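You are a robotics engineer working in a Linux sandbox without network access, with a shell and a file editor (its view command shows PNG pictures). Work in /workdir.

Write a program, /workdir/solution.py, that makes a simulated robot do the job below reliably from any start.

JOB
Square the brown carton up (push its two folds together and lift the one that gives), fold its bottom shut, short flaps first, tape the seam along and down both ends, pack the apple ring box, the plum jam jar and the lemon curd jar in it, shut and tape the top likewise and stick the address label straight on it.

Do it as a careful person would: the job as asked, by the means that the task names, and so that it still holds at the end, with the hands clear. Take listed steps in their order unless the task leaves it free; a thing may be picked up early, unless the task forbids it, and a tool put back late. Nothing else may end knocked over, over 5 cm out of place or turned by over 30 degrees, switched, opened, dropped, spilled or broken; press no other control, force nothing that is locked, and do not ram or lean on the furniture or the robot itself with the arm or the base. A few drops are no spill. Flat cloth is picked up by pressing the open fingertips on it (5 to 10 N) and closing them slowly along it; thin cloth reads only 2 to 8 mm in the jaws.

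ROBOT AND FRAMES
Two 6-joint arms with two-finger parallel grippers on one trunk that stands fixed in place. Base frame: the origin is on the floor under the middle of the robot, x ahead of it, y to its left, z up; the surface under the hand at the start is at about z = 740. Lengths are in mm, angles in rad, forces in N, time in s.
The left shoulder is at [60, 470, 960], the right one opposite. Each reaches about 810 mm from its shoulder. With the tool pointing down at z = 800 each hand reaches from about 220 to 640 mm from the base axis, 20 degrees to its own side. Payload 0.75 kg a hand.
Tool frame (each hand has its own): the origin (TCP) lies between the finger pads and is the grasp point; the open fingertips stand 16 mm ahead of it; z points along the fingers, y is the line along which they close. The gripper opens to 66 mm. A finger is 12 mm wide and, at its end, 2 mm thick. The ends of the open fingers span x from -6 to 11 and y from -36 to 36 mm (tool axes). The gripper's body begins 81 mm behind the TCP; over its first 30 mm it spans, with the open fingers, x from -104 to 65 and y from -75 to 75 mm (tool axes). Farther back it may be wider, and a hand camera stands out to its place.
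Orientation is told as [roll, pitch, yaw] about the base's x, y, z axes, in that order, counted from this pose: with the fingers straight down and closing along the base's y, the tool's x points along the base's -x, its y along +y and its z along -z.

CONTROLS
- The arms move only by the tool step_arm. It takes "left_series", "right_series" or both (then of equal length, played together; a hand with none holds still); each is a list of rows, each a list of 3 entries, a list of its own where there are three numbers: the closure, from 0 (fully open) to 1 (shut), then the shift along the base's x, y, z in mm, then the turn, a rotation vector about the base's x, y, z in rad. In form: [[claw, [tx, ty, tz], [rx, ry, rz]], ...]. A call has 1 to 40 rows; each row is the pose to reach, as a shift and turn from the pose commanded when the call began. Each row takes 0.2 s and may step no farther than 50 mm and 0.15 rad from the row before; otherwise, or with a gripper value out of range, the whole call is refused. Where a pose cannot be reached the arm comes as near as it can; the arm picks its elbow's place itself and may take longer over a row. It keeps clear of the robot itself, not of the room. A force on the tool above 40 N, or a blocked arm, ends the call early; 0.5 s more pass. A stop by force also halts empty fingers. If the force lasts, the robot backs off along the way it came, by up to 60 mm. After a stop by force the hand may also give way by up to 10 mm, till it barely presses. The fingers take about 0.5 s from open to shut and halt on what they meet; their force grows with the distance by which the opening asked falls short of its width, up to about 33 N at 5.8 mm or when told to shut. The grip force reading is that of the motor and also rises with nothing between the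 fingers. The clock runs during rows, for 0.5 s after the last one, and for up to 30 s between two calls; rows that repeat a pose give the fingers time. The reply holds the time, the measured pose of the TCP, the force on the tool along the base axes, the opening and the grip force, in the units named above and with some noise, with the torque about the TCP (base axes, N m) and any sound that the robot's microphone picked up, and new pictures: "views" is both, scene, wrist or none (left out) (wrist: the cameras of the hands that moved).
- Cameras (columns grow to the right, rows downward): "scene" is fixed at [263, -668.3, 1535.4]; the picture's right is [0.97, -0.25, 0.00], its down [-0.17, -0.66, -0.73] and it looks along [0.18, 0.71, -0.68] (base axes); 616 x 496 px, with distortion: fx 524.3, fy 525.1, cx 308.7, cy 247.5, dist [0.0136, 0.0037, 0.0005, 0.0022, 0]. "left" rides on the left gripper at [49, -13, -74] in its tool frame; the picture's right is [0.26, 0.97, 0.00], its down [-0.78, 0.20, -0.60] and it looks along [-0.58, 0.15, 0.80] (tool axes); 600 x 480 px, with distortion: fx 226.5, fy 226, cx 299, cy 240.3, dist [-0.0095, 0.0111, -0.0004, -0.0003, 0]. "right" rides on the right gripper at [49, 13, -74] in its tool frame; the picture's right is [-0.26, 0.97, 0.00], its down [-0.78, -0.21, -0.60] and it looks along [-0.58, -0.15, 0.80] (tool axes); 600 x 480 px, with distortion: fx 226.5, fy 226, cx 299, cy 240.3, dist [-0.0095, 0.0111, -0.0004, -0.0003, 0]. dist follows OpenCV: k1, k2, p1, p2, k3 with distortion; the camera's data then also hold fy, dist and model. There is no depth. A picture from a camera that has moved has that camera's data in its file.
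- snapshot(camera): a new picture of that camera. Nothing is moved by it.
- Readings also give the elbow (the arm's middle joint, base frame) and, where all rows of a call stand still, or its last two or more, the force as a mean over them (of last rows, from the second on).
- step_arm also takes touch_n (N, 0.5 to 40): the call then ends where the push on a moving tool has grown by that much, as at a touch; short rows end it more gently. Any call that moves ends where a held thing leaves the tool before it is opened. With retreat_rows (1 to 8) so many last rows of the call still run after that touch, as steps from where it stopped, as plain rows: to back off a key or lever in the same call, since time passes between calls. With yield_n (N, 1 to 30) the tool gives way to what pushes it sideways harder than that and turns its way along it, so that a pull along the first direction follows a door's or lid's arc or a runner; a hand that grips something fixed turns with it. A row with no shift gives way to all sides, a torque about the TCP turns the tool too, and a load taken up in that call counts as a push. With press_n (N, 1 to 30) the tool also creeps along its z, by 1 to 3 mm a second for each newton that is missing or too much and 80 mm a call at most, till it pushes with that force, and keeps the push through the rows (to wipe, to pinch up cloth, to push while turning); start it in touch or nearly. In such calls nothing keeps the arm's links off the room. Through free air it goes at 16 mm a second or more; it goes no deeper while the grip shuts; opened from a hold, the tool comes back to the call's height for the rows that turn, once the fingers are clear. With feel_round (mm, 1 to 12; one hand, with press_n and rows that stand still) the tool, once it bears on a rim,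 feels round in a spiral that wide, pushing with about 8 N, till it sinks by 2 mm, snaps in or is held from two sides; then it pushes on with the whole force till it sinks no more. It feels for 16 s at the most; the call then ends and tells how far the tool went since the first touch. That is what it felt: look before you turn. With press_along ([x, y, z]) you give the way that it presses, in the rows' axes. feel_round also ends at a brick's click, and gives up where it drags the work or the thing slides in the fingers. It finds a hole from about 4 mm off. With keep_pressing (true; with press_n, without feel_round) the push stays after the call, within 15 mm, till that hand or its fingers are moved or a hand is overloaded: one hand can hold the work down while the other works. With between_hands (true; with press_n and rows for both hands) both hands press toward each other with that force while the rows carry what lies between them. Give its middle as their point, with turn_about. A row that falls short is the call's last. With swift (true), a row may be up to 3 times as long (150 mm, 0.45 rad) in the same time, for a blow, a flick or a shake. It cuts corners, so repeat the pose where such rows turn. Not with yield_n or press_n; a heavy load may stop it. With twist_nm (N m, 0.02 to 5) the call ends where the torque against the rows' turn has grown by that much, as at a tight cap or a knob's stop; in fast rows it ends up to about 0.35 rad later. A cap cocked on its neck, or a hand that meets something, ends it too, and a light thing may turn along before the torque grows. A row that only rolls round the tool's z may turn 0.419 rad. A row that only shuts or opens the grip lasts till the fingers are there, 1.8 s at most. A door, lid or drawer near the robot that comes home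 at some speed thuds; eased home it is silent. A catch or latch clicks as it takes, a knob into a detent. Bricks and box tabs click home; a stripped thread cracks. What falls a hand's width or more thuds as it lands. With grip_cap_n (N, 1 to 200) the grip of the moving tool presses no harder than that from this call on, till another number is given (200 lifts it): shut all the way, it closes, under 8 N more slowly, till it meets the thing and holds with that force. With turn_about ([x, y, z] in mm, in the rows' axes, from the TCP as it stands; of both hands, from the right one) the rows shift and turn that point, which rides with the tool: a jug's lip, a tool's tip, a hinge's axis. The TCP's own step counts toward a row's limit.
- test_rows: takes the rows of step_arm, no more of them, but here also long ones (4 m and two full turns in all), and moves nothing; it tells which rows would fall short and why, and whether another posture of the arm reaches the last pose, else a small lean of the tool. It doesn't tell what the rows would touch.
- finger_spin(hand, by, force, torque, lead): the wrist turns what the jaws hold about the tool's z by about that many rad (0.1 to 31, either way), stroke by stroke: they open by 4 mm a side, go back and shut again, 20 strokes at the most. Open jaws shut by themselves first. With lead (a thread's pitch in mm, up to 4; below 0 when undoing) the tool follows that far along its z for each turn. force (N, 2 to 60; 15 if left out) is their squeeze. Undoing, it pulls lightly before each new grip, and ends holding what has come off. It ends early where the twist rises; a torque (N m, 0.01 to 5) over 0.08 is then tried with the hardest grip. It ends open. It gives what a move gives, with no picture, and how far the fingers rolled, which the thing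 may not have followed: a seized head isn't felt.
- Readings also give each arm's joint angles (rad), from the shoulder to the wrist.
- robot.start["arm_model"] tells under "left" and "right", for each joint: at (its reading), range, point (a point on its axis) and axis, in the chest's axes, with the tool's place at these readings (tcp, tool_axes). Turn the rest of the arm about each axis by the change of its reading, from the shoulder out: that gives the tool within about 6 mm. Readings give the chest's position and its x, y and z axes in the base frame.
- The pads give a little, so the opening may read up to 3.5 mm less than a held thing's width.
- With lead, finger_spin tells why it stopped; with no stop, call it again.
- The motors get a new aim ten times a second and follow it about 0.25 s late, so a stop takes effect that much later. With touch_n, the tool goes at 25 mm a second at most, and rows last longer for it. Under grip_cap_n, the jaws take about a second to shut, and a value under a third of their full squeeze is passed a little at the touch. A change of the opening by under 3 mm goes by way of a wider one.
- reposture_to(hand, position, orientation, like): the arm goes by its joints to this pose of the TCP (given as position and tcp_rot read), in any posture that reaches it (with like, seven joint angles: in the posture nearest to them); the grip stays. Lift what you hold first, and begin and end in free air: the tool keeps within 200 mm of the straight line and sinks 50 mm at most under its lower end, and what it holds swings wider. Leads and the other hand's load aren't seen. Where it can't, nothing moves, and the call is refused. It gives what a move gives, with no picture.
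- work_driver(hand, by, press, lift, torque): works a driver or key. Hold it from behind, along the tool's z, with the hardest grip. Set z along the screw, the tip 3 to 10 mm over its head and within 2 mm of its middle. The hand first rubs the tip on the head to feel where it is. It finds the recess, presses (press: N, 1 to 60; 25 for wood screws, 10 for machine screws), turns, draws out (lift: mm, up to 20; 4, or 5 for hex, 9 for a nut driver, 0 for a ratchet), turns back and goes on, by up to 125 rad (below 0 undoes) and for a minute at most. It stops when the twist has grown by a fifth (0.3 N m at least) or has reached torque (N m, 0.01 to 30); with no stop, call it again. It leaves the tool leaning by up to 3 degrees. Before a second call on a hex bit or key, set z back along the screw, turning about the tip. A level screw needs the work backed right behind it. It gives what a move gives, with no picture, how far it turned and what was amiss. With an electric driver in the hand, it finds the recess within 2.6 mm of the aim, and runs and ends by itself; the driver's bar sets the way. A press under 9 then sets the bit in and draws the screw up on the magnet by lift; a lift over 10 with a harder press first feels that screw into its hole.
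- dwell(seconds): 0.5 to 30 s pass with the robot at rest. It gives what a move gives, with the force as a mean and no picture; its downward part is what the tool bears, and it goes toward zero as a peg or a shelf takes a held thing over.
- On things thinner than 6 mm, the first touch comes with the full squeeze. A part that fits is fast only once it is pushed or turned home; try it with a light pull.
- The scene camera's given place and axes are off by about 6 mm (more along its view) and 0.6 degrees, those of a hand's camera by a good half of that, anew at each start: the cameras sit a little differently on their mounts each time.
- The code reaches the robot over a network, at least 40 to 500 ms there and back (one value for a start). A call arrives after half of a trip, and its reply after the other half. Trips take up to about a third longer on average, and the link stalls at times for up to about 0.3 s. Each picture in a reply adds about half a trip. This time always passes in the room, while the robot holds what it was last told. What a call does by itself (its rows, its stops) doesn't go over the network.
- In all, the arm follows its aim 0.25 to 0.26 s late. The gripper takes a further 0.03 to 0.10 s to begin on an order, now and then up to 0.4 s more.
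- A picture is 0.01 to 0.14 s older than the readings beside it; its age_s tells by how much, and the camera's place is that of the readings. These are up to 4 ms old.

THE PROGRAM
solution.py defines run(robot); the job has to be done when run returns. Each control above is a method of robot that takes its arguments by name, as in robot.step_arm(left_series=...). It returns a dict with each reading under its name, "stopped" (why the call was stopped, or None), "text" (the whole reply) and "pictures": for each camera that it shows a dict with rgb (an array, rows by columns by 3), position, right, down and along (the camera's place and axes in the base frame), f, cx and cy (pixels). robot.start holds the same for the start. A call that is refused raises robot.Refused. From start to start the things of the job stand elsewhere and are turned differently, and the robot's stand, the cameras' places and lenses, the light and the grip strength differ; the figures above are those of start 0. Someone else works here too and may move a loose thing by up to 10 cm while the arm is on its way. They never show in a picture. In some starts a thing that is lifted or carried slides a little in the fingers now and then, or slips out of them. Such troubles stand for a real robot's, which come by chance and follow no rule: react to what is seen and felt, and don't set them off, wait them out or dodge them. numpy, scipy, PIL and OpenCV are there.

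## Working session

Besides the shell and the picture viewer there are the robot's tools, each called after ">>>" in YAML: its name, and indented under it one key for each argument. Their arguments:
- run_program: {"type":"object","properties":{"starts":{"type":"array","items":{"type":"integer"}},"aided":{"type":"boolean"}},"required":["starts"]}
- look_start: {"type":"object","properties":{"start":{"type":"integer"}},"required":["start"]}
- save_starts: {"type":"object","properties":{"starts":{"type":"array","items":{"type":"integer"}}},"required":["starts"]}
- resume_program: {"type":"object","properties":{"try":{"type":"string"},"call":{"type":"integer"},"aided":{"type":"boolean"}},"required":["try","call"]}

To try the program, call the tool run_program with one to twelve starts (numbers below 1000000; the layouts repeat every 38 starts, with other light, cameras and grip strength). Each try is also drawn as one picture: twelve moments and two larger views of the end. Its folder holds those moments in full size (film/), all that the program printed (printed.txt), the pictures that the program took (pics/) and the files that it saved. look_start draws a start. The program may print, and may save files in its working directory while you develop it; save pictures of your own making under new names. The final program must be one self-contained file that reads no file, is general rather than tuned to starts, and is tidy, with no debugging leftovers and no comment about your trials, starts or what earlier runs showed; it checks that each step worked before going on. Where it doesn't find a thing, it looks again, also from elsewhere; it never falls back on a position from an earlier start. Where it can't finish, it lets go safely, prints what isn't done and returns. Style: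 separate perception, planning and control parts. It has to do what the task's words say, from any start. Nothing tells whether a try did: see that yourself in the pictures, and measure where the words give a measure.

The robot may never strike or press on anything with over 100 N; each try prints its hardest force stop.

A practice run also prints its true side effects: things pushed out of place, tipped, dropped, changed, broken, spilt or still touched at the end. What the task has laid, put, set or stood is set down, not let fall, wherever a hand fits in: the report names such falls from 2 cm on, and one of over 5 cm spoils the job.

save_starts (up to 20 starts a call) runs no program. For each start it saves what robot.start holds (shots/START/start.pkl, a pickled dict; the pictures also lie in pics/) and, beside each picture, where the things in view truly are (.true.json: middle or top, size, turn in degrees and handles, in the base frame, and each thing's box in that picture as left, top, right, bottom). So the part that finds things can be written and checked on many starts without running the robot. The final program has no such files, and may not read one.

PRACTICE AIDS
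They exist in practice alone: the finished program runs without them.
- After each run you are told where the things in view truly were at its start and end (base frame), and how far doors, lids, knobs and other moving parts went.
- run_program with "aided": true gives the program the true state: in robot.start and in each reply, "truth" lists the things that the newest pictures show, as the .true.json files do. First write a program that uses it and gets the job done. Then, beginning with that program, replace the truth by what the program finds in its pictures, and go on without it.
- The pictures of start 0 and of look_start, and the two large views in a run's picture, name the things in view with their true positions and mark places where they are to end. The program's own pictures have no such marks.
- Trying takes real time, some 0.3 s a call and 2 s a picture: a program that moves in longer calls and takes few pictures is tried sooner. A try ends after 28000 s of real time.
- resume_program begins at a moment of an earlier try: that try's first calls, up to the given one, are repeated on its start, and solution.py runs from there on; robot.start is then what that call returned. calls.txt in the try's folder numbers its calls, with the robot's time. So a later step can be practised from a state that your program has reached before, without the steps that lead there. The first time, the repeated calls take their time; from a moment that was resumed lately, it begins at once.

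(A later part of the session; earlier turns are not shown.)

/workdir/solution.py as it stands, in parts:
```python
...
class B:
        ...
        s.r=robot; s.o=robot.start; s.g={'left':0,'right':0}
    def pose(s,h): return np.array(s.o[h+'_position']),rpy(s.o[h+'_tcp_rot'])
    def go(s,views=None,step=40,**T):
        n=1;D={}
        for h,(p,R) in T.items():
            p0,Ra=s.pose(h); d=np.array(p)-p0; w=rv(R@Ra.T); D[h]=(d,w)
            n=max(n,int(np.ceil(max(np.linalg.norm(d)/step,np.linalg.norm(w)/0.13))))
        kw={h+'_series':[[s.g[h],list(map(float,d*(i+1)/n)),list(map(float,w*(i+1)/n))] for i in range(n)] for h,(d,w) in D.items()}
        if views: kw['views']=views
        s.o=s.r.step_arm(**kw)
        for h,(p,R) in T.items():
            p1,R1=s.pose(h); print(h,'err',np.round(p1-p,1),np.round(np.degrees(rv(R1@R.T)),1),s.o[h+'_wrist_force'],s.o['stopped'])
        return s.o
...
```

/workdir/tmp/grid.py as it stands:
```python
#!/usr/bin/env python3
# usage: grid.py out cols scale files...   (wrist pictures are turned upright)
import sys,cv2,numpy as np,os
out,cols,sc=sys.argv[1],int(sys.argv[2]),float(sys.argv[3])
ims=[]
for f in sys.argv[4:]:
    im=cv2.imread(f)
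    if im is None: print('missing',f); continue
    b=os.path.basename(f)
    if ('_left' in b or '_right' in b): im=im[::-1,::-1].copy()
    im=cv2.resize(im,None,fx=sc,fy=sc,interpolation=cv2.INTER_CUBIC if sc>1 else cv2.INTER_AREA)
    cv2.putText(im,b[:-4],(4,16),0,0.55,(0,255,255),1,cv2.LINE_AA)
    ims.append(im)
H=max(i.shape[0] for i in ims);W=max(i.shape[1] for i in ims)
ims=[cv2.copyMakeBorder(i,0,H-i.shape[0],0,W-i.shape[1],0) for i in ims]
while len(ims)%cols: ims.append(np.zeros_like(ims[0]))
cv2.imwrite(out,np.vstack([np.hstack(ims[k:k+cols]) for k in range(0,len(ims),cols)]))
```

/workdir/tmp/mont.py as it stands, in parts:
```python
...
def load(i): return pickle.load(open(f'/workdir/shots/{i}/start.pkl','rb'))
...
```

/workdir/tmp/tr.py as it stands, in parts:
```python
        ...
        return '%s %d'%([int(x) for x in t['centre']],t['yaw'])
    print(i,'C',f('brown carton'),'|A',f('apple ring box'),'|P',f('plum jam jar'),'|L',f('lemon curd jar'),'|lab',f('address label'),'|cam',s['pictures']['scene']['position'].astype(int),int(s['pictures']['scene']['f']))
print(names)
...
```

View /workdir/tmp/a.png

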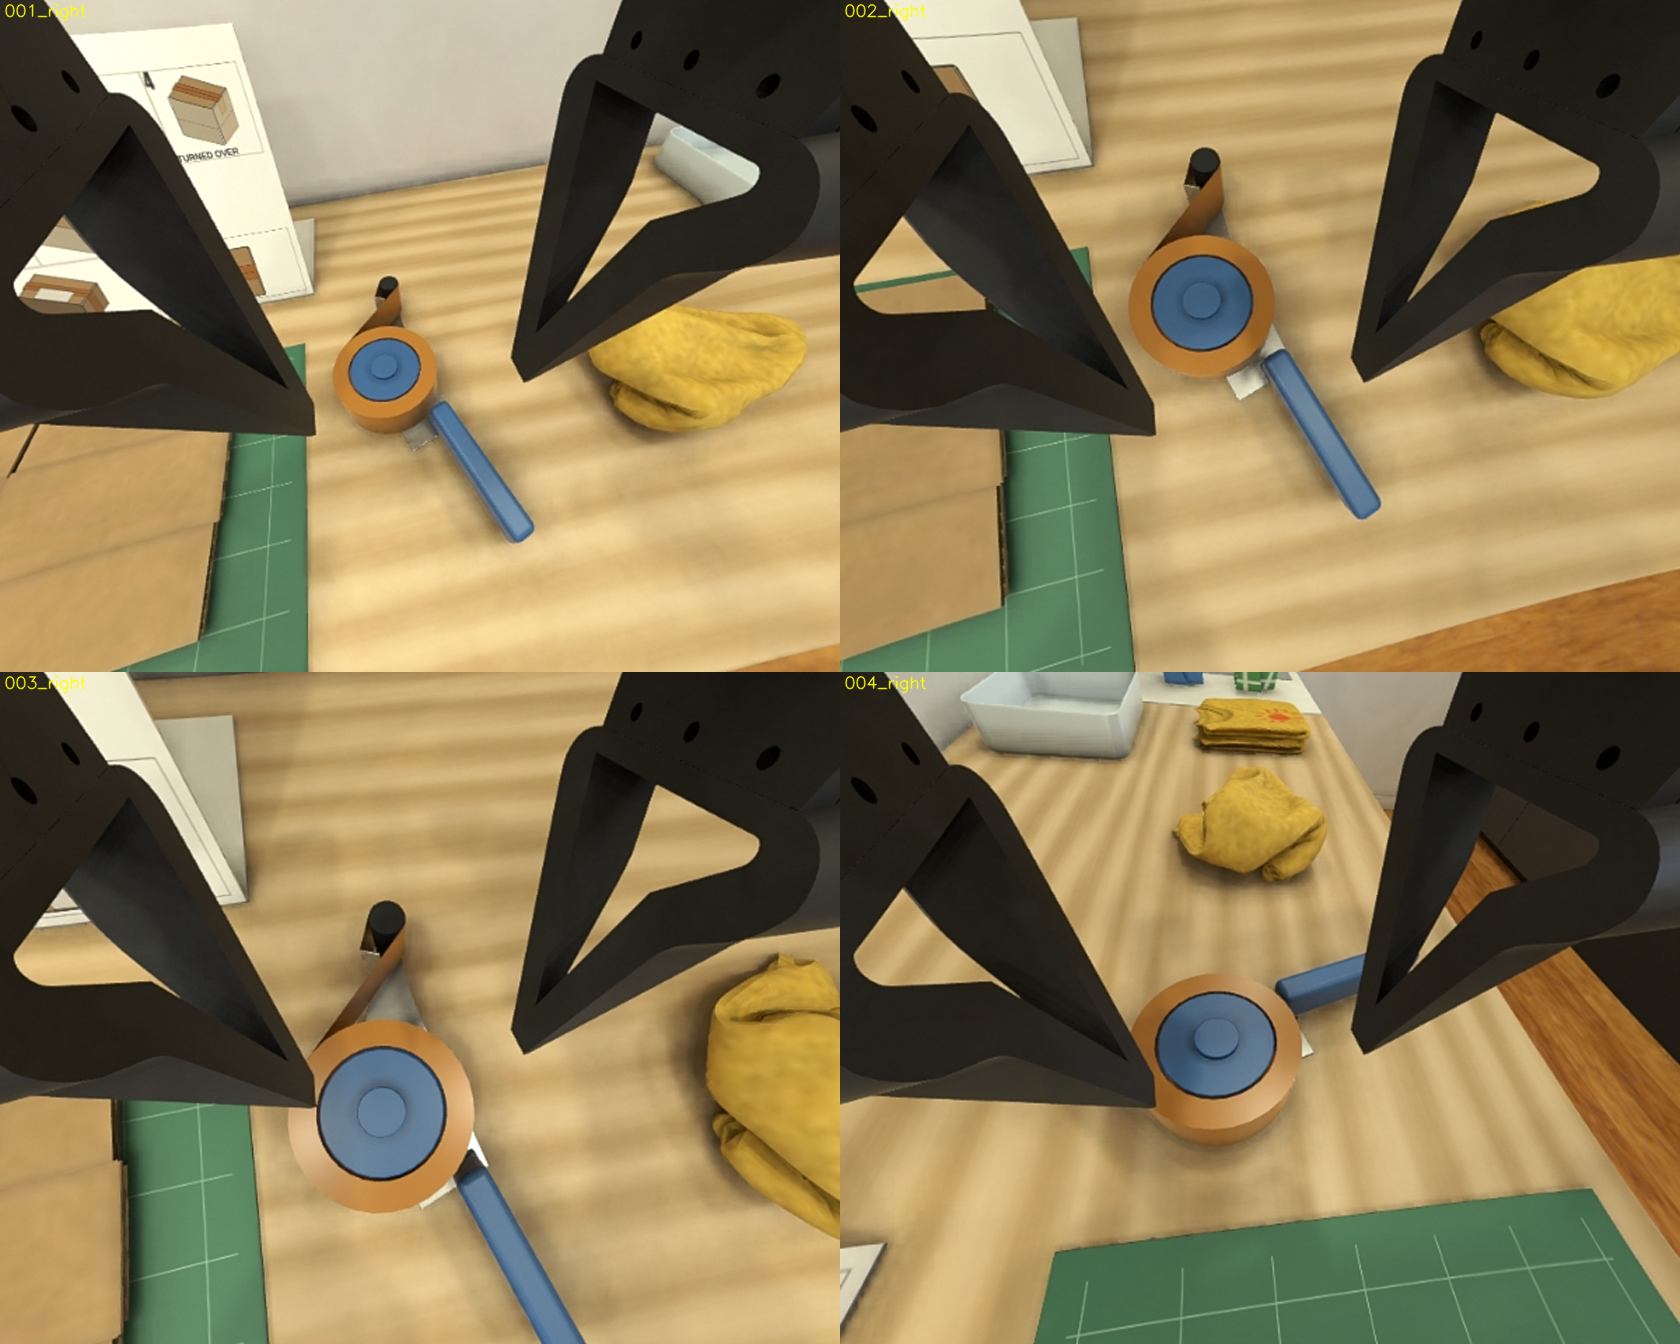

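View /workdir/tmp/b.png

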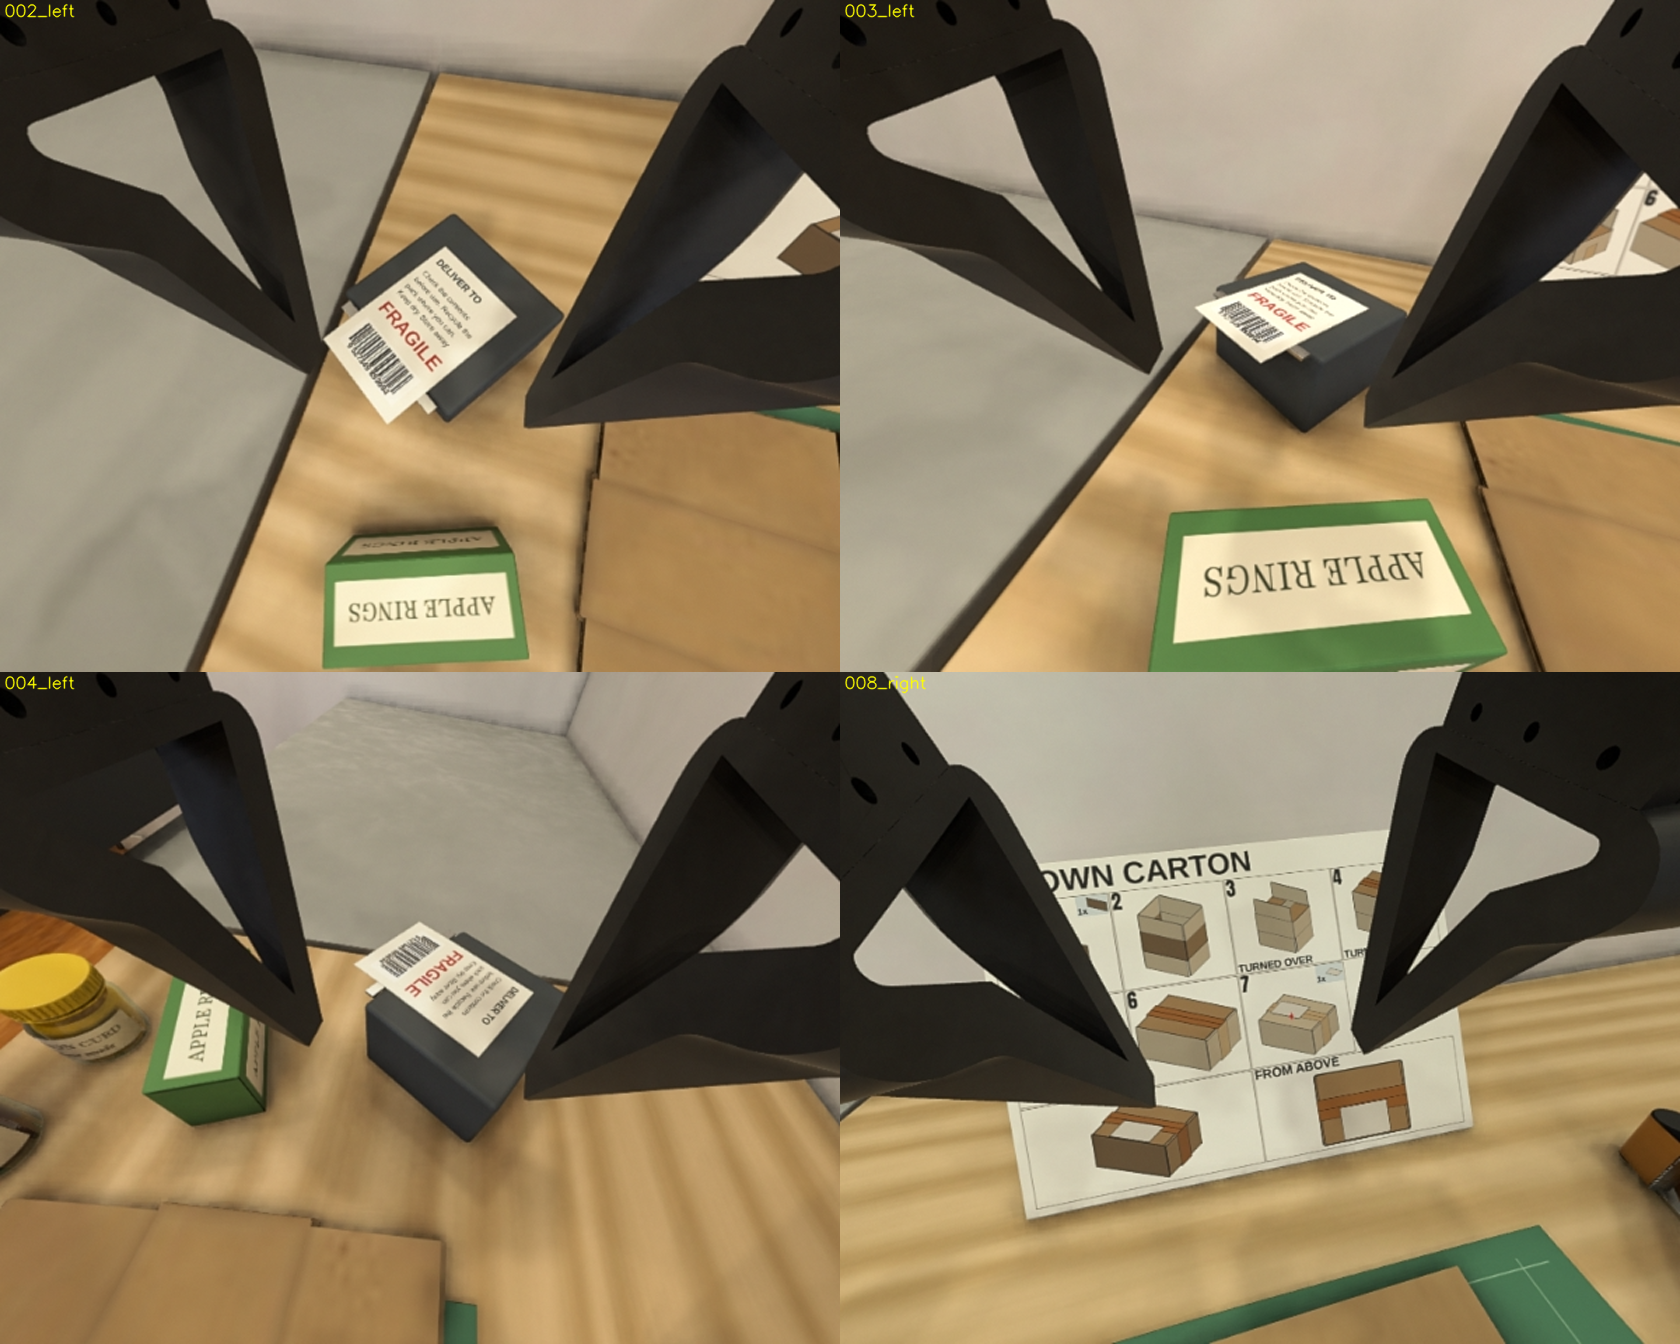

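View /workdir/runs/004_start0/film.png

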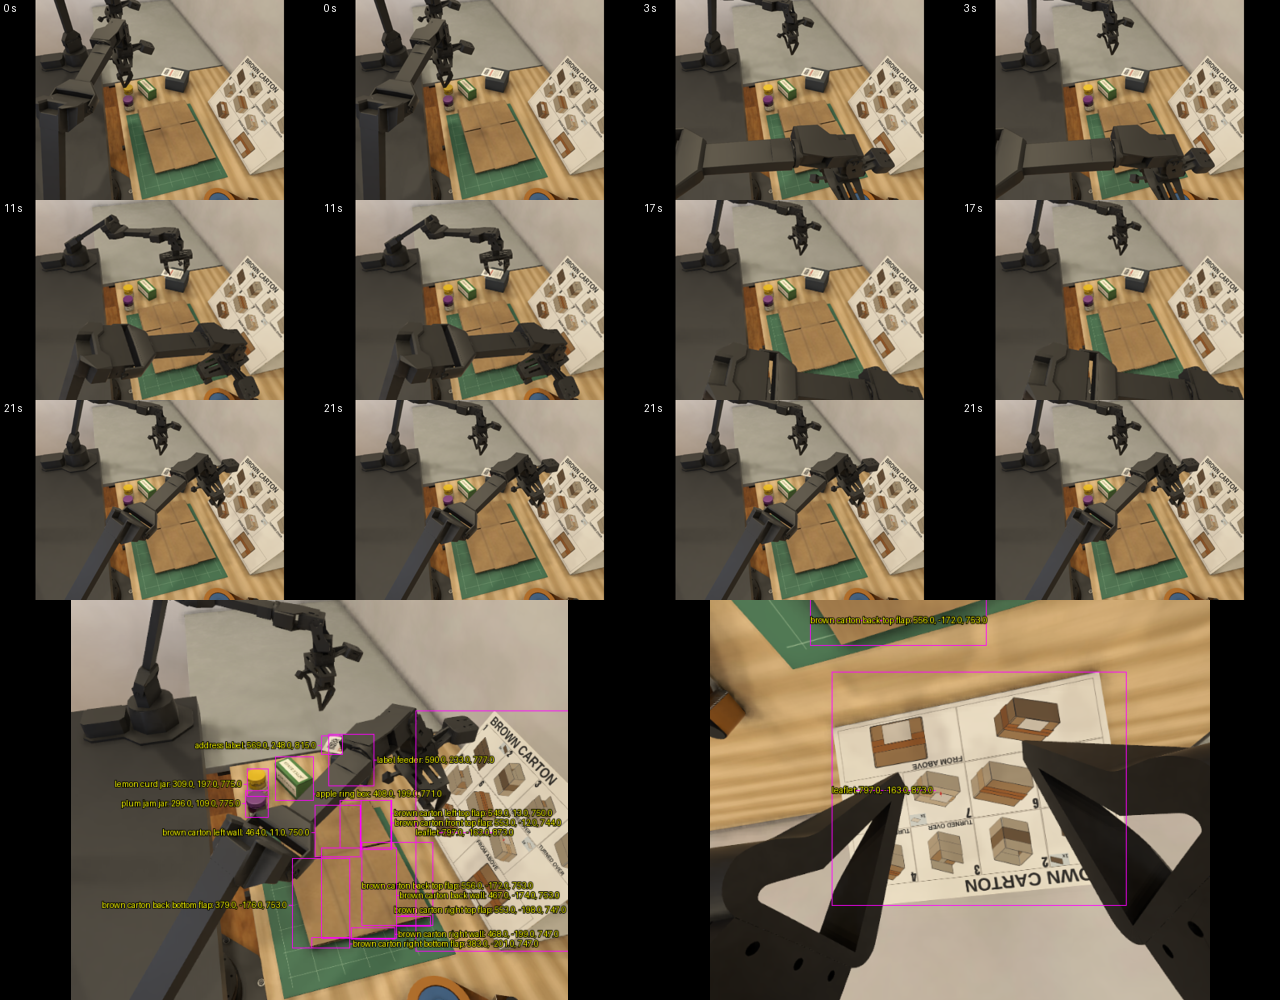

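```bash
cd /workdir; cat > dev/kin.py <<'E'
import numpy as np
from scipy.spatial.transform import Rotation as Rot
R0=np.diag([-1.,1,-1])
def rpy(r): return Rot.from_euler('xyz',r).as_matrix()@R0
def rv(R): return Rot.from_matrix(R).as_rotvec()
def ex(v): return Rot.from_rotvec(np.asarray(v,float)).as_matrix()
def Rz(a): return ex([0,0,np.radians(a)])
def Ry(a): return ex([0,np.radians(a),0])
def Rx(a): return ex([np.radians(a),0,0])
def unit(v): v=np.asarray(v,float); return v/np.linalg.norm(v)
def V(*a): return np.array(a,float)
def tool(z,y=None,x=None):
    z=unit(z)
    if y is not None:
        y=np.asarray(y,float); y=unit(y-z*(y@z)); x=np.cross(y,z)
    else:
        x=np.asarray(x,float); x=unit(x-z*(x@z)); y=np.cross(z,x)
    return np.column_stack([x,y,z])
SH={'left':V(60,470,960),'right':V(60,-470,960)}
LO=V(-3.054,-1.815,0.035,-3.054,-1.833,-3.054); HI=V(3.054,1.222,3.107,3.054,2.199,3.054)
def _rz(a): c,s=np.cos(a),np.sin(a); return np.array([[c,-s,0],[s,c,0],[0,0,1]])
def _ry(a): c,s=np.cos(a),np.sin(a); return np.array([[c,0,s],[0,1,0],[-s,0,c]])
def fk(h,q,full=False):
    s=-1 if h=='left' else 1
    A=_rz(s*q[0])@_ry(q[1]); e=SH[h]+A@V(60,0,300)
    B=A@_ry(q[2]); w=e+B@V(0,0,300)
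    C=B@_rz(s*q[3])@_ry(q[4])@_rz(s*q[5])
    p=w+C@V(0,0,200)
    return (p,C,e,w) if full else (p,C)
def ik(h,p,R,flip=False):
    s=-1 if h=='left' else 1
    w=p-R[:,2]*200-SH[h]; az=np.arctan2(w[1],w[0]); r=np.hypot(w[0],w[1]); d=np.linalg.norm(w)
    L1=np.hypot(60,300); a0=np.arctan2(60,300)
    c=(d*d-L1*L1-300*300)/(2*L1*300)
    if abs(c)>1: return None
    b=np.arccos(c); q2=b+a0
    q1=np.arctan2(r,w[2])-np.arctan2(300*np.sin(b),L1+300*np.cos(b))-a0
    M=(_rz(az)@_ry(q1+q2)).T@R
    t=np.arccos(np.clip(M[2,2],-1,1)); u=np.arctan2(M[1,2],M[0,2]); v=np.arctan2(M[2,1],-M[2,0])
    if flip: t=-t; u=u-np.sign(u)*np.pi; v=v-np.sign(v)*np.pi
    return V(s*az,q1,q2,s*u,t,s*v)
def ok(q): return q is not None and (q>LO).all() and (q<HI).all()
CAM={'left':(V(49,-13,-74),np.column_stack([V(.26,.97,0),V(-.78,.2,-.6),V(-.58,.15,.8)])),
     'right':(V(49,13,-74),np.column_stack([V(-.26,.97,0),V(-.78,-.21,-.6),V(-.58,-.15,.8)]))}
def ortho(M): U,_,Vt=np.linalg.svd(M); return U@Vt
CAM={h:(c,ortho(M)) for h,(c,M) in CAM.items()}
def lookat(h,c,t,down):
    a=unit(np.asarray(t,float)-c); d=np.asarray(down,float); d=unit(d-a*(d@a)); r=np.cross(d,a)
    R=np.column_stack([r,d,a])@CAM[h][1].T
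    return np.asarray(c,float)-R@CAM[h][0],R
E
cat > dev/lib.py <<'E'
import sys,json,pickle,os,time,cv2
from kin import *
np.set_printoptions(precision=1,suppress=True,linewidth=200)
H=('left','right')
class Bot:
    def __init__(s,robot,grip=None):
        s.r=robot; s.o=robot.start; s.n=0
        s.g={h:float(np.clip(1-s.o[h+'_finger_gap']/66,0,1)) for h in H}
        if grip: s.g.update(grip)
        s.c={h:s.pose(h) for h in H}
        s.f=open('log.txt','w'); s.T={}; s.hist=[]; s.take(s.o); s.t0=time.time()
    def log(s,*a): print(*a,file=s.f,flush=True)
    def take(s,o):
        s.o=o
        tr=o.get('truth')
        if tr:
            for t in tr: s.T[t['name'].replace('brown carton ','')]=t
        s.hist.append({k:v for k,v in o.items() if k not in('pictures',)}|{'cams':{c:{k:v for k,v in p.items() if k!='rgb'} for c,p in (o.get('pictures') or {}).items()},'cmd':dict(s.c)})
        pickle.dump(s.hist,open('hist.pkl','wb'))
    def pose(s,h): return np.array(s.o[h+'_position'],float),rpy(s.o[h+'_tcp_rot'])
    def q(s,h): return np.delete(np.array(s.o[h+'_joint angles']),2)
    def force(s,h): return np.array(s.o[h+'_wrist_force'])
    def rows(s,h,way,step,turn):
        p,R=s.c[h]; g=s.g[h]; out=[]
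        for w in way:
            p1=p if w[0] is None else np.asarray(w[0],float); R1=R if len(w)<2 or w[1] is None else w[1]; g1=g if len(w)<3 else w[2]
            d=p1-p; v=rv(R1@R.T); n=max(1,int(np.ceil(max(np.linalg.norm(d)/step,np.linalg.norm(v)/turn))))
            out+=[(p+d*(i+1)/n,ex(v*(i+1)/n)@R,g1) for i in range(n)]
            p,R,g=p1,R1,g1
        return out
    def go(s,left=None,right=None,step=35,turn=0.11,hold=1,views=None,tag='',**kw):
        W={h:(w if isinstance(w,list) else [w]) for h,w in(('left',left),('right',right)) if w is not None}
        Rw={h:s.rows(h,w,step,turn) for h,w in W.items()}
        n=max(map(len,Rw.values()))+hold
        for h in Rw: Rw[h]+=[Rw[h][-1]]*(n-len(Rw[h]))
        for k in range(0,n,40):
            a={h+'_series':[[float(g),[float(x) for x in p-s.c[h][0]],[float(x) for x in rv(R@s.c[h][1].T)]] for p,R,g in Rw[h][k:k+40]] for h in Rw}
            if views and k+40>=n: a['views']=views
            o=s.r.step_arm(**a,**kw); s.n+=1
            for h in Rw: p,R,g=Rw[h][k:k+40][-1]; s.c[h]=(p,R); s.g[h]=g
            s.take(o)
            if o['stopped']:
                s.log('   STOP',o['stopped'])
                for h in Rw: s.c[h]=s.pose(h)
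                break
        s.say(tag,Rw)
        return s.o
    def say(s,tag,hs=H):
        for h in hs:
            p,R=s.pose(h); s.log('#%d %s t%.0f'%(s.n,tag,s.o['time']),h[0],p,'e',p-s.c[h][0],np.degrees(rv(R@s.c[h][1].T)),'F',s.force(h),'gap',s.o[h+'_finger_gap'])
        ex_=[l for l in s.o['text'].split('\n') if not l.startswith(('left','right','time','chest','pictures','truth'))]
        if ex_: s.log('   txt',' | '.join(ex_)[:300])
    def snap(s,cam):
        o=s.r.snapshot(camera=cam); s.n+=1; s.take({**s.o,**o}); return o
    def carton(s):
        T=s.T; c=T.get('brown carton',{})
        s.log('   carton',c.get('centre'),c.get('yaw'),c.get('tilt'),' '.join('%s=%g'%(''.join(w[0] for w in k.split()[:-1])+('W' if 'wall' in k else ''),t['now']) for k,t in sorted(T.items()) if 'now' in t))
E
cat > dev/mk.sh <<'E'
#!/bin/bash
# dev wrapper: solution.py imports the experiment
cp /workdir/dev/$1.py /tmp/_e.py
(echo "import sys; sys.path.insert(0,'/workdir/dev')"; cat /workdir/dev/$1.py) > /workdir/solution.py
E
chmod +x dev/mk.sh; cd dev; python3 - <<'E'
from kin import *
import pickle
for i in (0,6,9):
  s=pickle.load(open(f'../shots/{i}/start.pkl','rb'))
  for h in('left','right'):
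    q=np.delete(s[h+'_joint angles'],2); p,R=fk(h,q); print(np.round(p-s[h+'_position'],1),np.round(rv(R@rpy(s[h+'_tcp_rot']).T),3),np.round(ik(h,p,R)-q,4))
h=[[0.55, 0.342, 1.311, 0.005, 1.497, 0.546]]
E
cat > e1.py <<'E'
from lib import *
def run(robot):
    b=Bot(robot)
    head=V(628,-432,770)
    for c,dn in [(V(600,-432,925),V(1,0,0)),(V(600,-330,860),V(0,-1,1)),(V(600,-540,860),V(0,1,1)),(V(640,-520,860),V(0,1,1))]:
        p,R=lookat('right',c,head,dn); b.log(p,ik('right',p,R))
        b.go(right=[(V(500,-430,1000),),(p+V(0,0,80),R),(p,)],hold=3,views='wrist')
        b.go(right=(p+V(0,0,100),))
    b.log(b.o['text'])
    b.log(b.q('right'),fk('right',b.q('right'))[0],b.pose('right')[0],rv(fk('right',b.q('right'))[1]@b.pose('right')[1].T)*57.3)
    for c,t in [(V(640,-260,940),V(800,-260,900)),(V(600,-130,900),V(750,-160,810))]:
        p,R=lookat('right',c,t,V(0,0,1)); b.log(p,ik('right',p,R))
        b.go(right=[(V(550,-300,1000),),(p-V(60,0,0),R),(p,R)],hold=3,views='wrist')
    b.log(time.time()-b.t0)
E
./mk.sh e1
```

```text
[ 0.4 -0.   0. ] [-0.     0.    -0.001] [0. 0. 0. 0. 0. 0.]
[ 0.5  0.1 -0.9] [ 0.001  0.001 -0.   ] [-0. -0.  0. -0. -0. -0.]
[ 0.7 -0.3  0. ] [-0.001 -0.    -0.001] [ 0. -0.  0.  0.  0.  0.]
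[ 0.2  0.1 -0.2] [-0.001  0.001  0.   ] [ 0. -0.  0. -0. -0.  0.]
[ 0.6 -0.2 -0. ] [-0.001  0.    -0.001] [ 0. -0.  0. -0.  0. -0.]
[ 0.1  0.3 -0.2] [-0.001  0.     0.002] [ 0. -0.  0.  0. -0.  0.]
```

>>> run_program:
  starts: [0]
  aided: true

```text
start 0: the program ran to its end; ended at 40 s after 10 calls; force stops 0; side effects: none; picture: runs/005_start0/film.png
truly, at the start (base frame, mm): brown carton middle [465.0, -14.0, 744.0], turned -89.0 degrees; apple ring box middle [408.0, 199.0, 771.0], turned 111.0 degrees; brown carton inside top [422.0, -15.0, 825.0], turned -89.0 degrees; plum jam jar middle [296.0, 109.0, 775.0], turned 28.0 degrees; lemon curd jar middle [309.0, 197.0, 775.0], turned 20.0 degrees; address label middle [569.0, 248.0, 815.0], turned -124.0 degrees; brown carton left bottom flap middle [379.0, 9.0, 750.0], turned to 0.0 degrees (shut 90.0, open 0.0); brown carton front bottom flap middle [376.0, -16.0, 744.0], turned to 0.0 degrees (shut 90.0, open 0.0); brown carton back bottom flap middle [379.0, -176.0, 753.0], turned to 0.0 degrees (shut 90.0, open 0.0); brown carton left wall middle [464.0, 11.0, 750.0], turned to 2.0 degrees (shut 90.0, open 0.0); brown carton right bottom flap middle [383.0, -201.0, 747.0], turned to -0.0 degrees (shut 90.0, open 0.0); brown carton back wall middle [467.0, -174.0, 753.0], turned to 178.0 degrees (shut 90.0, open 0.0); brown carton right wall middle [468.0, -199.0, 747.0], turned to 2.0 degrees (shut 90.0, open 0.0); brown carton left top flap middle [549.0, 13.0, 750.0], turned to 0.0 degrees (shut 90.0, open 0.0); brown carton front top flap middle [553.0, -12.0, 744.0], turned to 0.0 degrees (shut 90.0, open 0.0); brown carton back top flap middle [556.0, -172.0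, 753.0], turned to 0.0 degrees (shut 90.0, open 0.0)
truly, at the end (base frame, mm): brown carton middle [465.0, -14.0, 744.0], turned -89.0 degrees; apple ring box middle [408.0, 199.0, 771.0], turned 111.0 degrees; brown carton inside top [422.0, -15.0, 825.0], turned -89.0 degrees; plum jam jar middle [296.0, 109.0, 775.0], turned 28.0 degrees; lemon curd jar middle [309.0, 197.0, 775.0], turned 20.0 degrees; address label middle [569.0, 248.0, 815.0], turned -124.0 degrees; brown carton back top flap middle [556.0, -172.0, 753.0], turned to 0.0 degrees (shut 90.0, open 0.0); brown carton right top flap middle [553.0, -198.0, 747.0], turned to -0.0 degrees (shut 90.0, open 0.0); leaflet middle [797.0, -163.0, 873.0], turned -91.0 degrees; brown carton front top flap middle [553.0, -12.0, 744.0], turned to 0.0 degrees (shut 90.0, open 0.0); brown carton back wall middle [467.0, -174.0, 753.0], turned to 178.0 degrees (shut 90.0, open 0.0); brown carton right wall middle [468.0, -199.0, 747.0], turned to 2.0 degrees (shut 90.0, open 0.0); brown carton left top flap middle [549.0, 13.0, 750.0], turned to 0.0 degrees (shut 90.0, open 0.0); brown carton left wall middle [464.0, 11.0, 750.0], turned to 2.0 degrees (shut 90.0, open 0.0); brown carton back bottom flap middle [379.0, -176.0, 753.0], turned to 0.0 degrees (shut 90.0, open 0.0); brown carton right bottom flap middle [383.0, -201.0, 747.0], turned to -0.0 degrees (shut 90.0, open 0.0)
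truly, parts that move: brown carton left bottom flap turns from 90 (shut) to 0 (open) degrees: 0 at the start, 0 to 0 on the way, 0 at the end; brown carton front bottom flap turns from 90 (shut) to 0 (open) degrees: 0 at the start, 0 to 0 on the way, 0 at the end; brown carton back bottom flap turns from 90 (shut) to 0 (open) degrees: 0 at the start, 0 to 0 on the way, 0 at the end; brown carton left wall turns from 90 (shut) to 0 (open) degrees: 2 at the start, 2 to 2 on the way, 2 at the end; brown carton right bottom flap turns from 90 (shut) to 0 (open) degrees: -0 at the start, -0 to -0 on the way, -0 at the end; brown carton back wall turns from 90 (shut) to 0 (open) degrees: 178 at the start, 178 to 178 on the way, 178 at the end; brown carton right wall turns from 90 (shut) to 0 (open) degrees: 2 at the start, 2 to 2 on the way, 2 at the end; brown carton left top flap turns from 90 (shut) to 0 (open) degrees: 0 at the start, 0 to 0 on the way, 0 at the end
```

```bash
cd /workdir; R=runs/005_start0; grep -v "^left\|^right\|^chest" $R/log.txt | cut -c1-220; ls $R/pics/*png; P=$R/pics; tmp/grid.py tmp/a.png 3 1.1 $(ls $P/*_right.png | tail -n +2)
```

```text
[ 612.4 -432.1  836.2] None
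#1  t4 r [ 574.6 -431.4  943.9] e [-37.8   0.7 107.7] [-0.6 -7.7 -5.2] F [-6.2 -0.3 -0.2] gap 66.0
#2  t6 r [ 574.4 -431.4  947. ] e [-38.    0.7  10.8] [-0.5 -7.7 -5.2] F [-4.1 -0.2  0.4] gap 66.0
[ 618.  -393.5  799.2] [ 0.2  0.8  1.2 -0.3  1.   1.5]
#3  t12 r [ 578.  -394.3  814.7] e [-40.   -0.8  15.5] [-7.6 -3.5 -5.3] F [-0.3  0.   2.8] gap 66.0
#4  t13 r [ 575.  -394.6  895.7] e [-43.   -1.1  -3.5] [-8.3 -1.7 -5.1] F [ 0.9 -0.8 -3.8] gap 66.0
[ 617.7 -474.8  801. ] [-0.1  0.8  1.2  0.3  1.  -1.9]
#5  t21 r [ 578.1 -474.3  816.7] e [-39.6   0.5  15.7] [ 9.3  2.2 -2.6] F [ 1.3 -0.6  2.7] gap 65.9
#6  t23 r [ 574.1 -473.2  897.3] e [-43.6   1.6  -3.7] [ 9.7  4.3 -2.8] F [-0.2  0.2 -3.3] gap 66.0
[ 631.6 -460.2  793.7] [-0.   1.1  0.7  0.1  1.5 -1.9]
#7  t27 r [ 591.5 -462.4  809.8] e [-40.1  -2.2  16.1] [ 8.   3.7 -5. ] F [ 0.7 -0.3  1.5] gap 66.0
#8  t29 r [ 587.7 -460.8  888.4] e [-43.9  -0.6  -5.3] [ 8.1  5.9 -4.9] F [-0.2 -0.2 -2.6] gap 66.0
time: 29.1
[-0.1  0.8  0.9  0.3  1.6 -1.9] [ 588.5 -461.2  888.3] [ 587.7 -460.8  888.4] [ 0.  -0.1 -0. ]
[ 726.1 -260.1  914.8] [ 0.4  1.   0.7 -0.3  0.9  0.2]
#9  t35 r [ 684.5 -262.8  921.7] e [-41.6  -2.7   6.9] [ 4.1 -7.2 -2. ] F [-6.  -3.4  0.1] gap 66.0
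[ 673.9 -144.9  851.4] None
#10  t40 r [ 635.2 -148.7  858.8] e [-38.7  -3.8   7.4] [ 1.3 -8.  -3.7] F [-7.9 -5.8  0. ] gap 66.0
33.59185481071472
runs/005_start0/pics/000_left.png
runs/005_start0/pics/000_right.png
runs/005_start0/pics/000_scene.png
runs/005_start0/pics/001_right.png
runs/005_start0/pics/004_right.png
runs/005_start0/pics/007_right.png
runs/005_start0/pics/010_right.png
runs/005_start0/pics/013_right.png
runs/005_start0/pics/015_right.png
```

View /workdir/tmp/a.png

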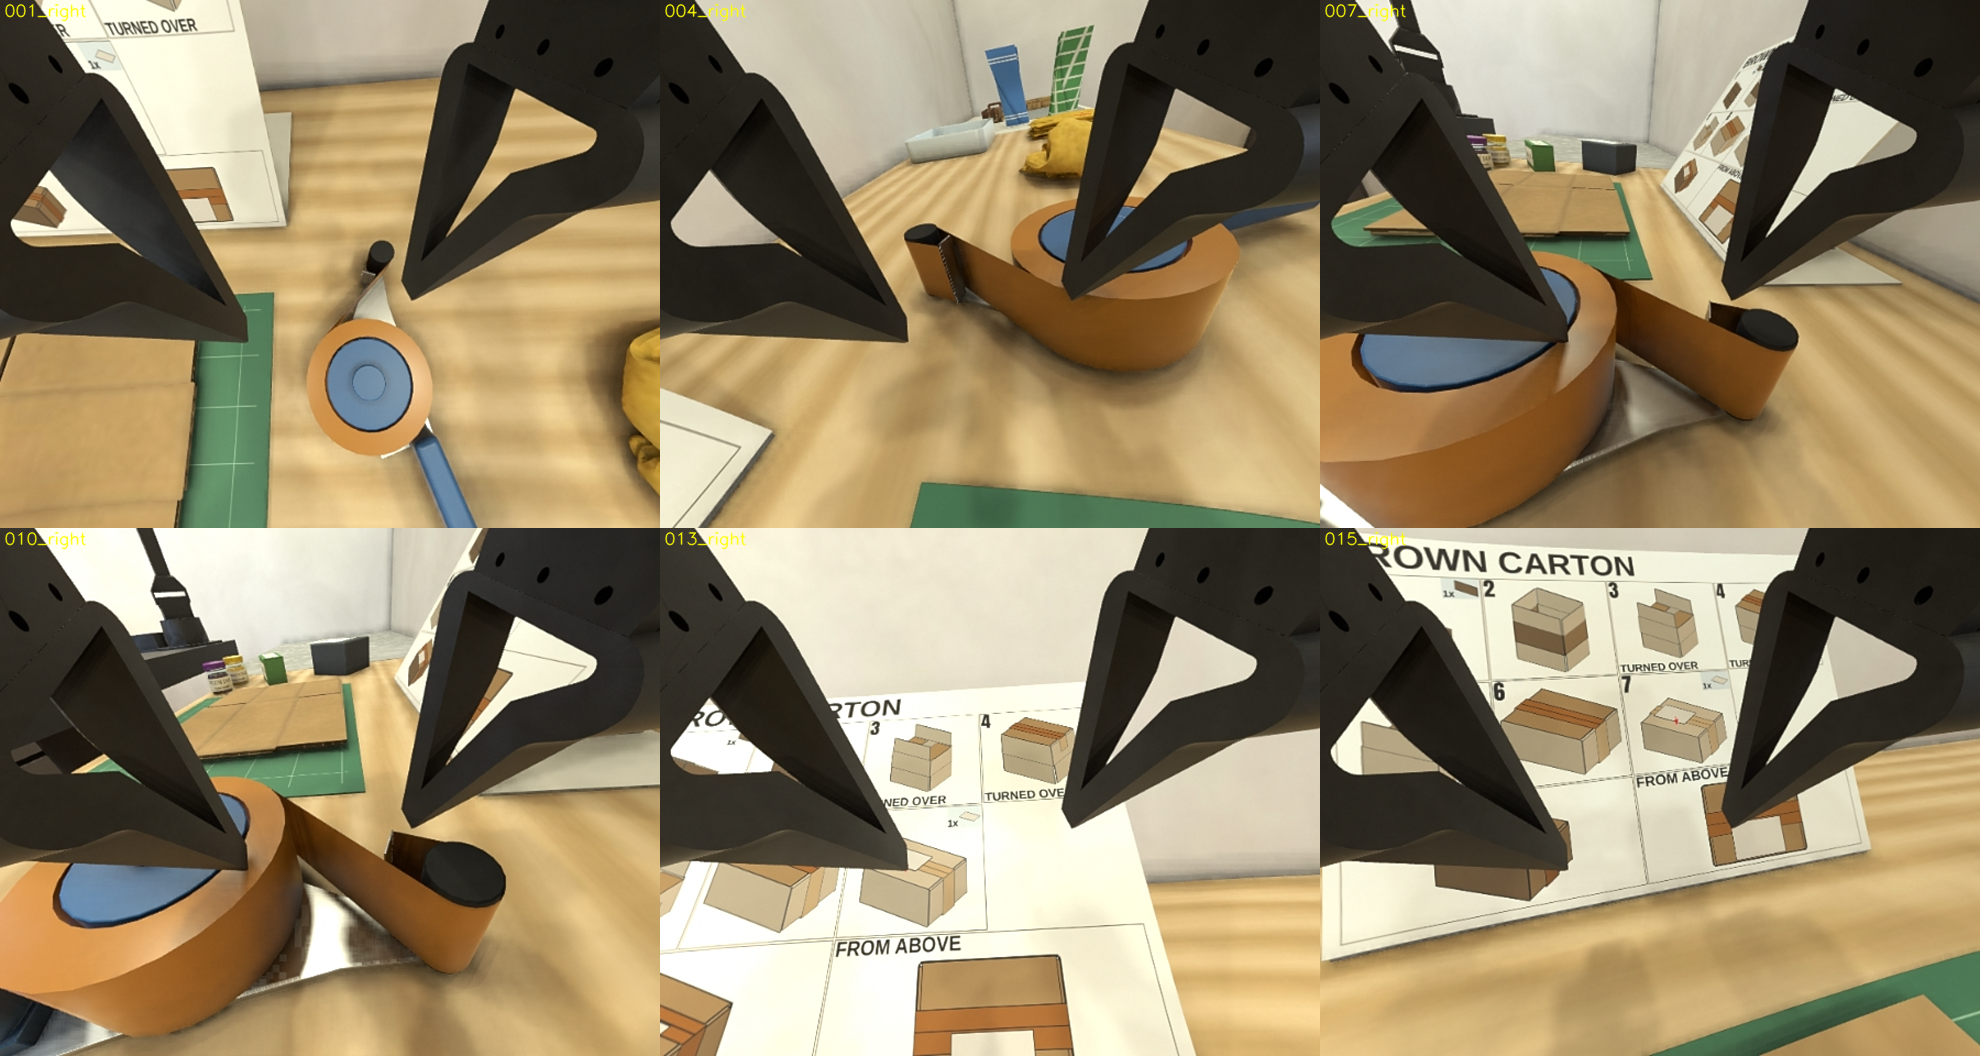

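```bash
cd /workdir; cat > dev/vis.py <<'E'
import json,cv2,pickle,glob,os
from kin import *
class Cam:
    def __init__(s,d,rgb=None):
        s.p=np.array(d['position'],float); s.R=ortho(np.column_stack([d['right'],d['down'],d['along']]))
        s.K=np.array([[d['f'],0,d['cx']],[0,d.get('fy',d['f']),d['cy']],[0,0,1.]]); s.D=np.array(d.get('dist',[0]*5),float); s.rgb=rgb
    def proj(s,P):
        X=(np.asarray(P,float).reshape(-1,3)-s.p)@s.R
        z=np.maximum(X[:,2],1e-3); x,y=X[:,0]/z,X[:,1]/z; r=np.minimum(x*x+y*y,4); k1,k2,p1,p2,_=s.D; k=1+k1*r+k2*r*r
        return np.column_stack([s.K[0,0]*(x*k+2*p1*x*y+p2*(r+2*x*x))+s.K[0,2],s.K[1,1]*(y*k+p1*(r+2*y*y)+2*p2*x*y)+s.K[1,2]])
    def ray(s,uv):
        n=cv2.undistortPoints(np.asarray(uv,float).reshape(-1,1,2),s.K,s.D).reshape(-1,2)
        return np.column_stack([n,np.ones(len(n))])@s.R.T
    def hit(s,uv,z):
        d=s.ray(uv); return s.p+d*((z-s.p[2])/d[:,2])[:,None]
    def ortho(s,x0,x1,y0,y1,z,res=1.0):
        xs=np.arange(x1,x0,-res); ys=np.arange(y1,y0,-res)
        X,Y=np.meshgrid(xs,ys,indexing='ij'); uv=s.proj(np.stack([X,Y,np.full_like(X,z)],-1)).reshape(*X.shape,2).astype(np.float32)
        return cv2.remap(s.rgb,uv[...,0],uv[...,1],cv2.INTER_CUBIC)
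def loadpic(f):
    f=f.replace('.png','')
    return Cam(json.load(open(f+'.json')),cv2.imread(f+'.png')[:,:,::-1].copy())
def save(f,rgb): cv2.imwrite(f,rgb[:,:,::-1])
E
cd dev; python3 - <<'E'
from vis import *
ims=[]
for f in ['../shots/0/pics/000_scene','../shots/0/pics/000_right','../shots/0/pics/000_left','../runs/004_start0/pics/001_scene']:
    c=loadpic(f); im=c.ortho(230,700,-400,300,750,0.8).copy()
    u=V(np.cos(np.radians(-89)),np.sin(np.radians(-89))); v=V(-u[1],u[0])
    P=[V(465,-14)+a*u+b*v for a,b in[(-105,-128),(265,-128),(265,128),(-105,128)]]
    cv2.polylines(im,[np.array([[(300-p[1])/0.8,(700-p[0])/0.8] for p in P]).round().astype(np.int32)],True,(255,0,0),1)
    ims.append(im)
save('../tmp/a.png',np.vstack([np.hstack(ims[:2]),np.hstack(ims[2:])]))
E
```

```text
(no output)
```

View /workdir/tmp/a.png

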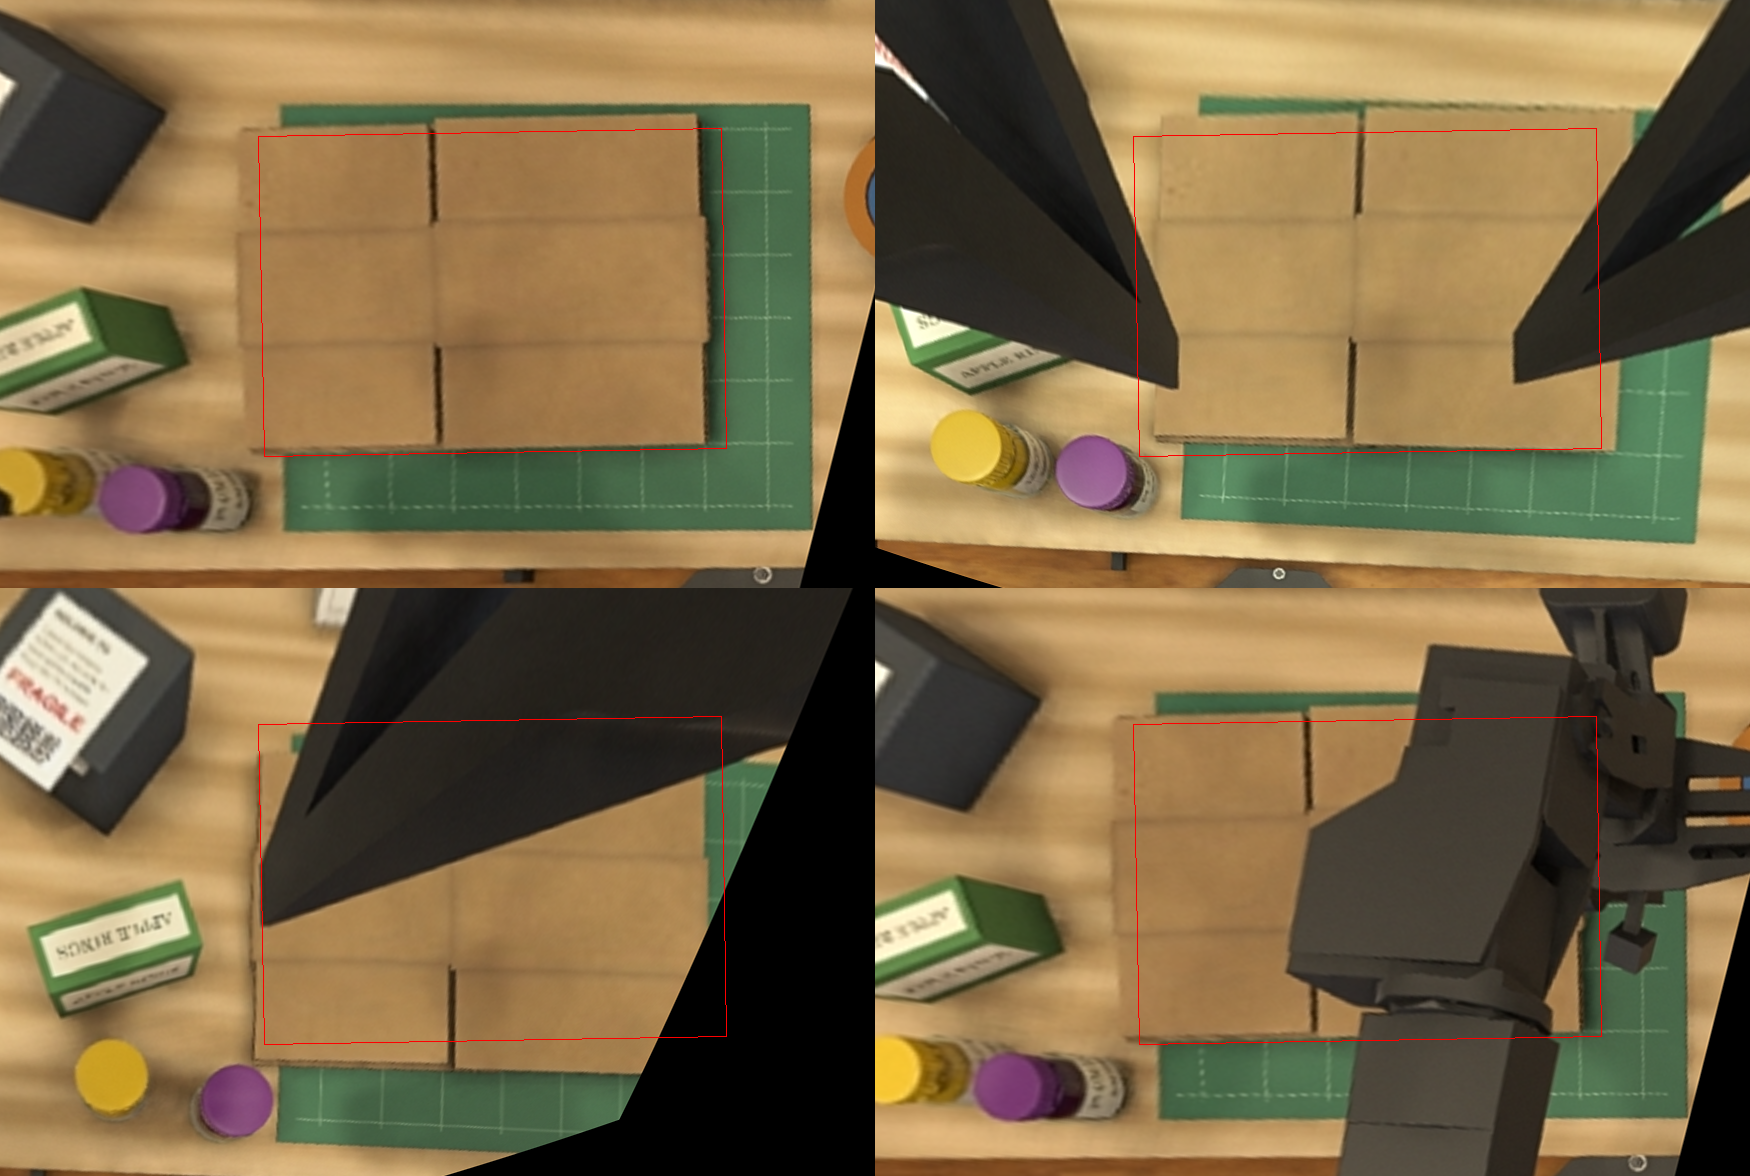

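```bash
cd /workdir/dev; python3 - <<'E'
s=open('lib.py').read()
s=s.replace("""        n=max(map(len,Rw.values()))+hold
""","""        for h in Rw:
            for p,R,g in Rw[h]:
                if not(ok(ik(h,p,R)) or ok(ik(h,p,R,True))): s.log('   UNREACH',tag,h,p,ik(h,p,R)); break
        n=max(map(len,Rw.values()))+hold
""")
s=s.replace("""    def carton(s):""","""    def frame(s):
        c=s.T['brown carton']; o=np.array(c['centre']); a=s.T['left wall']['pivot']; u=unit(np.array(s.T['right wall']['pivot'])-o); u=unit(V(u[0],u[1],0)); return o,u,V(-u[1],u[0],0)
    def carton(s):""")
s+='''
Z=V(0,0,1)
def tip(p,R): return (np.asarray(p,float)-R[:,2]*16,R)
'''
open('lib.py','w').write(s)
E
cat > e2.py <<'E'
from lib import *
def run(robot):
    b=Bot(robot); b.carton()
    # drag
    b.go(right=[(V(465,-110,900),R0),(V(465,-110,790),)],left=(V(400,250,1000),R0))
    b.go(right=(V(465,-110,760),),step=4,touch_n=6,tag='touch'); b.log(b.o['text'])
    p=b.c['right'][0]
    b.go(right=(p+V(-40,-100,0),),step=8,press_n=5,tag='drag',views='scene'); b.carton()
    b.c['right']=b.pose('right')
    b.go(right=(b.c['right'][0]+V(0,0,100),),views='scene'); b.carton()
    o,u,v=b.frame(); o[2]=742
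    RL=tool(u*np.sin(0.75)-Z*np.cos(0.75),y=v); RR=tool(-u*np.sin(0.75)-Z*np.cos(0.75),y=-v)
    L=o-u*105; Rf=o+u*265
    b.go(left=[tip(L-u*15+Z*120,RL)+(1,)],right=[tip(Rf+u*20+Z*120,RR)+(1,)],hold=3)
    b.go(left=tip(L-u*15+Z*15,RL),right=tip(Rf+u*20+Z*15,RR),hold=3)
    b.go(left=tip(L-u*15-Z*15,RL),touch_n=3,step=3,tag='ltouch')
    b.go(right=tip(Rf+u*20-Z*15,RR),touch_n=3,step=3,tag='rtouch',views='both')
    pl=b.pose('left')[0]; pr=b.pose('right')[0]
    b.go(left=(pl+u*13+Z*1,),right=(pr-u*20+Z*1,),step=4,views='scene');b.carton()
    b.go(right=(pr-u*32+Z*1,),step=3,views='both');b.carton()
    piv=o+u*105
    for a in (10,25,45,70,90,110,125):
        r=150 if a<20 else 140
        t=piv+r*(u*np.cos(np.radians(a))+Z*np.sin(np.radians(a)))
        b.go(right=tip(t,RR),step=8,views='scene',tag='a%d'%a); b.carton()
    b.go(right=(b.c['right'][0]+u*180+Z*30,),step=15,views='scene'); b.carton()
    robot.dwell(seconds=10); b.snap('scene'); b.carton()
E
./mk.sh e2
```

```text
(no output)
```

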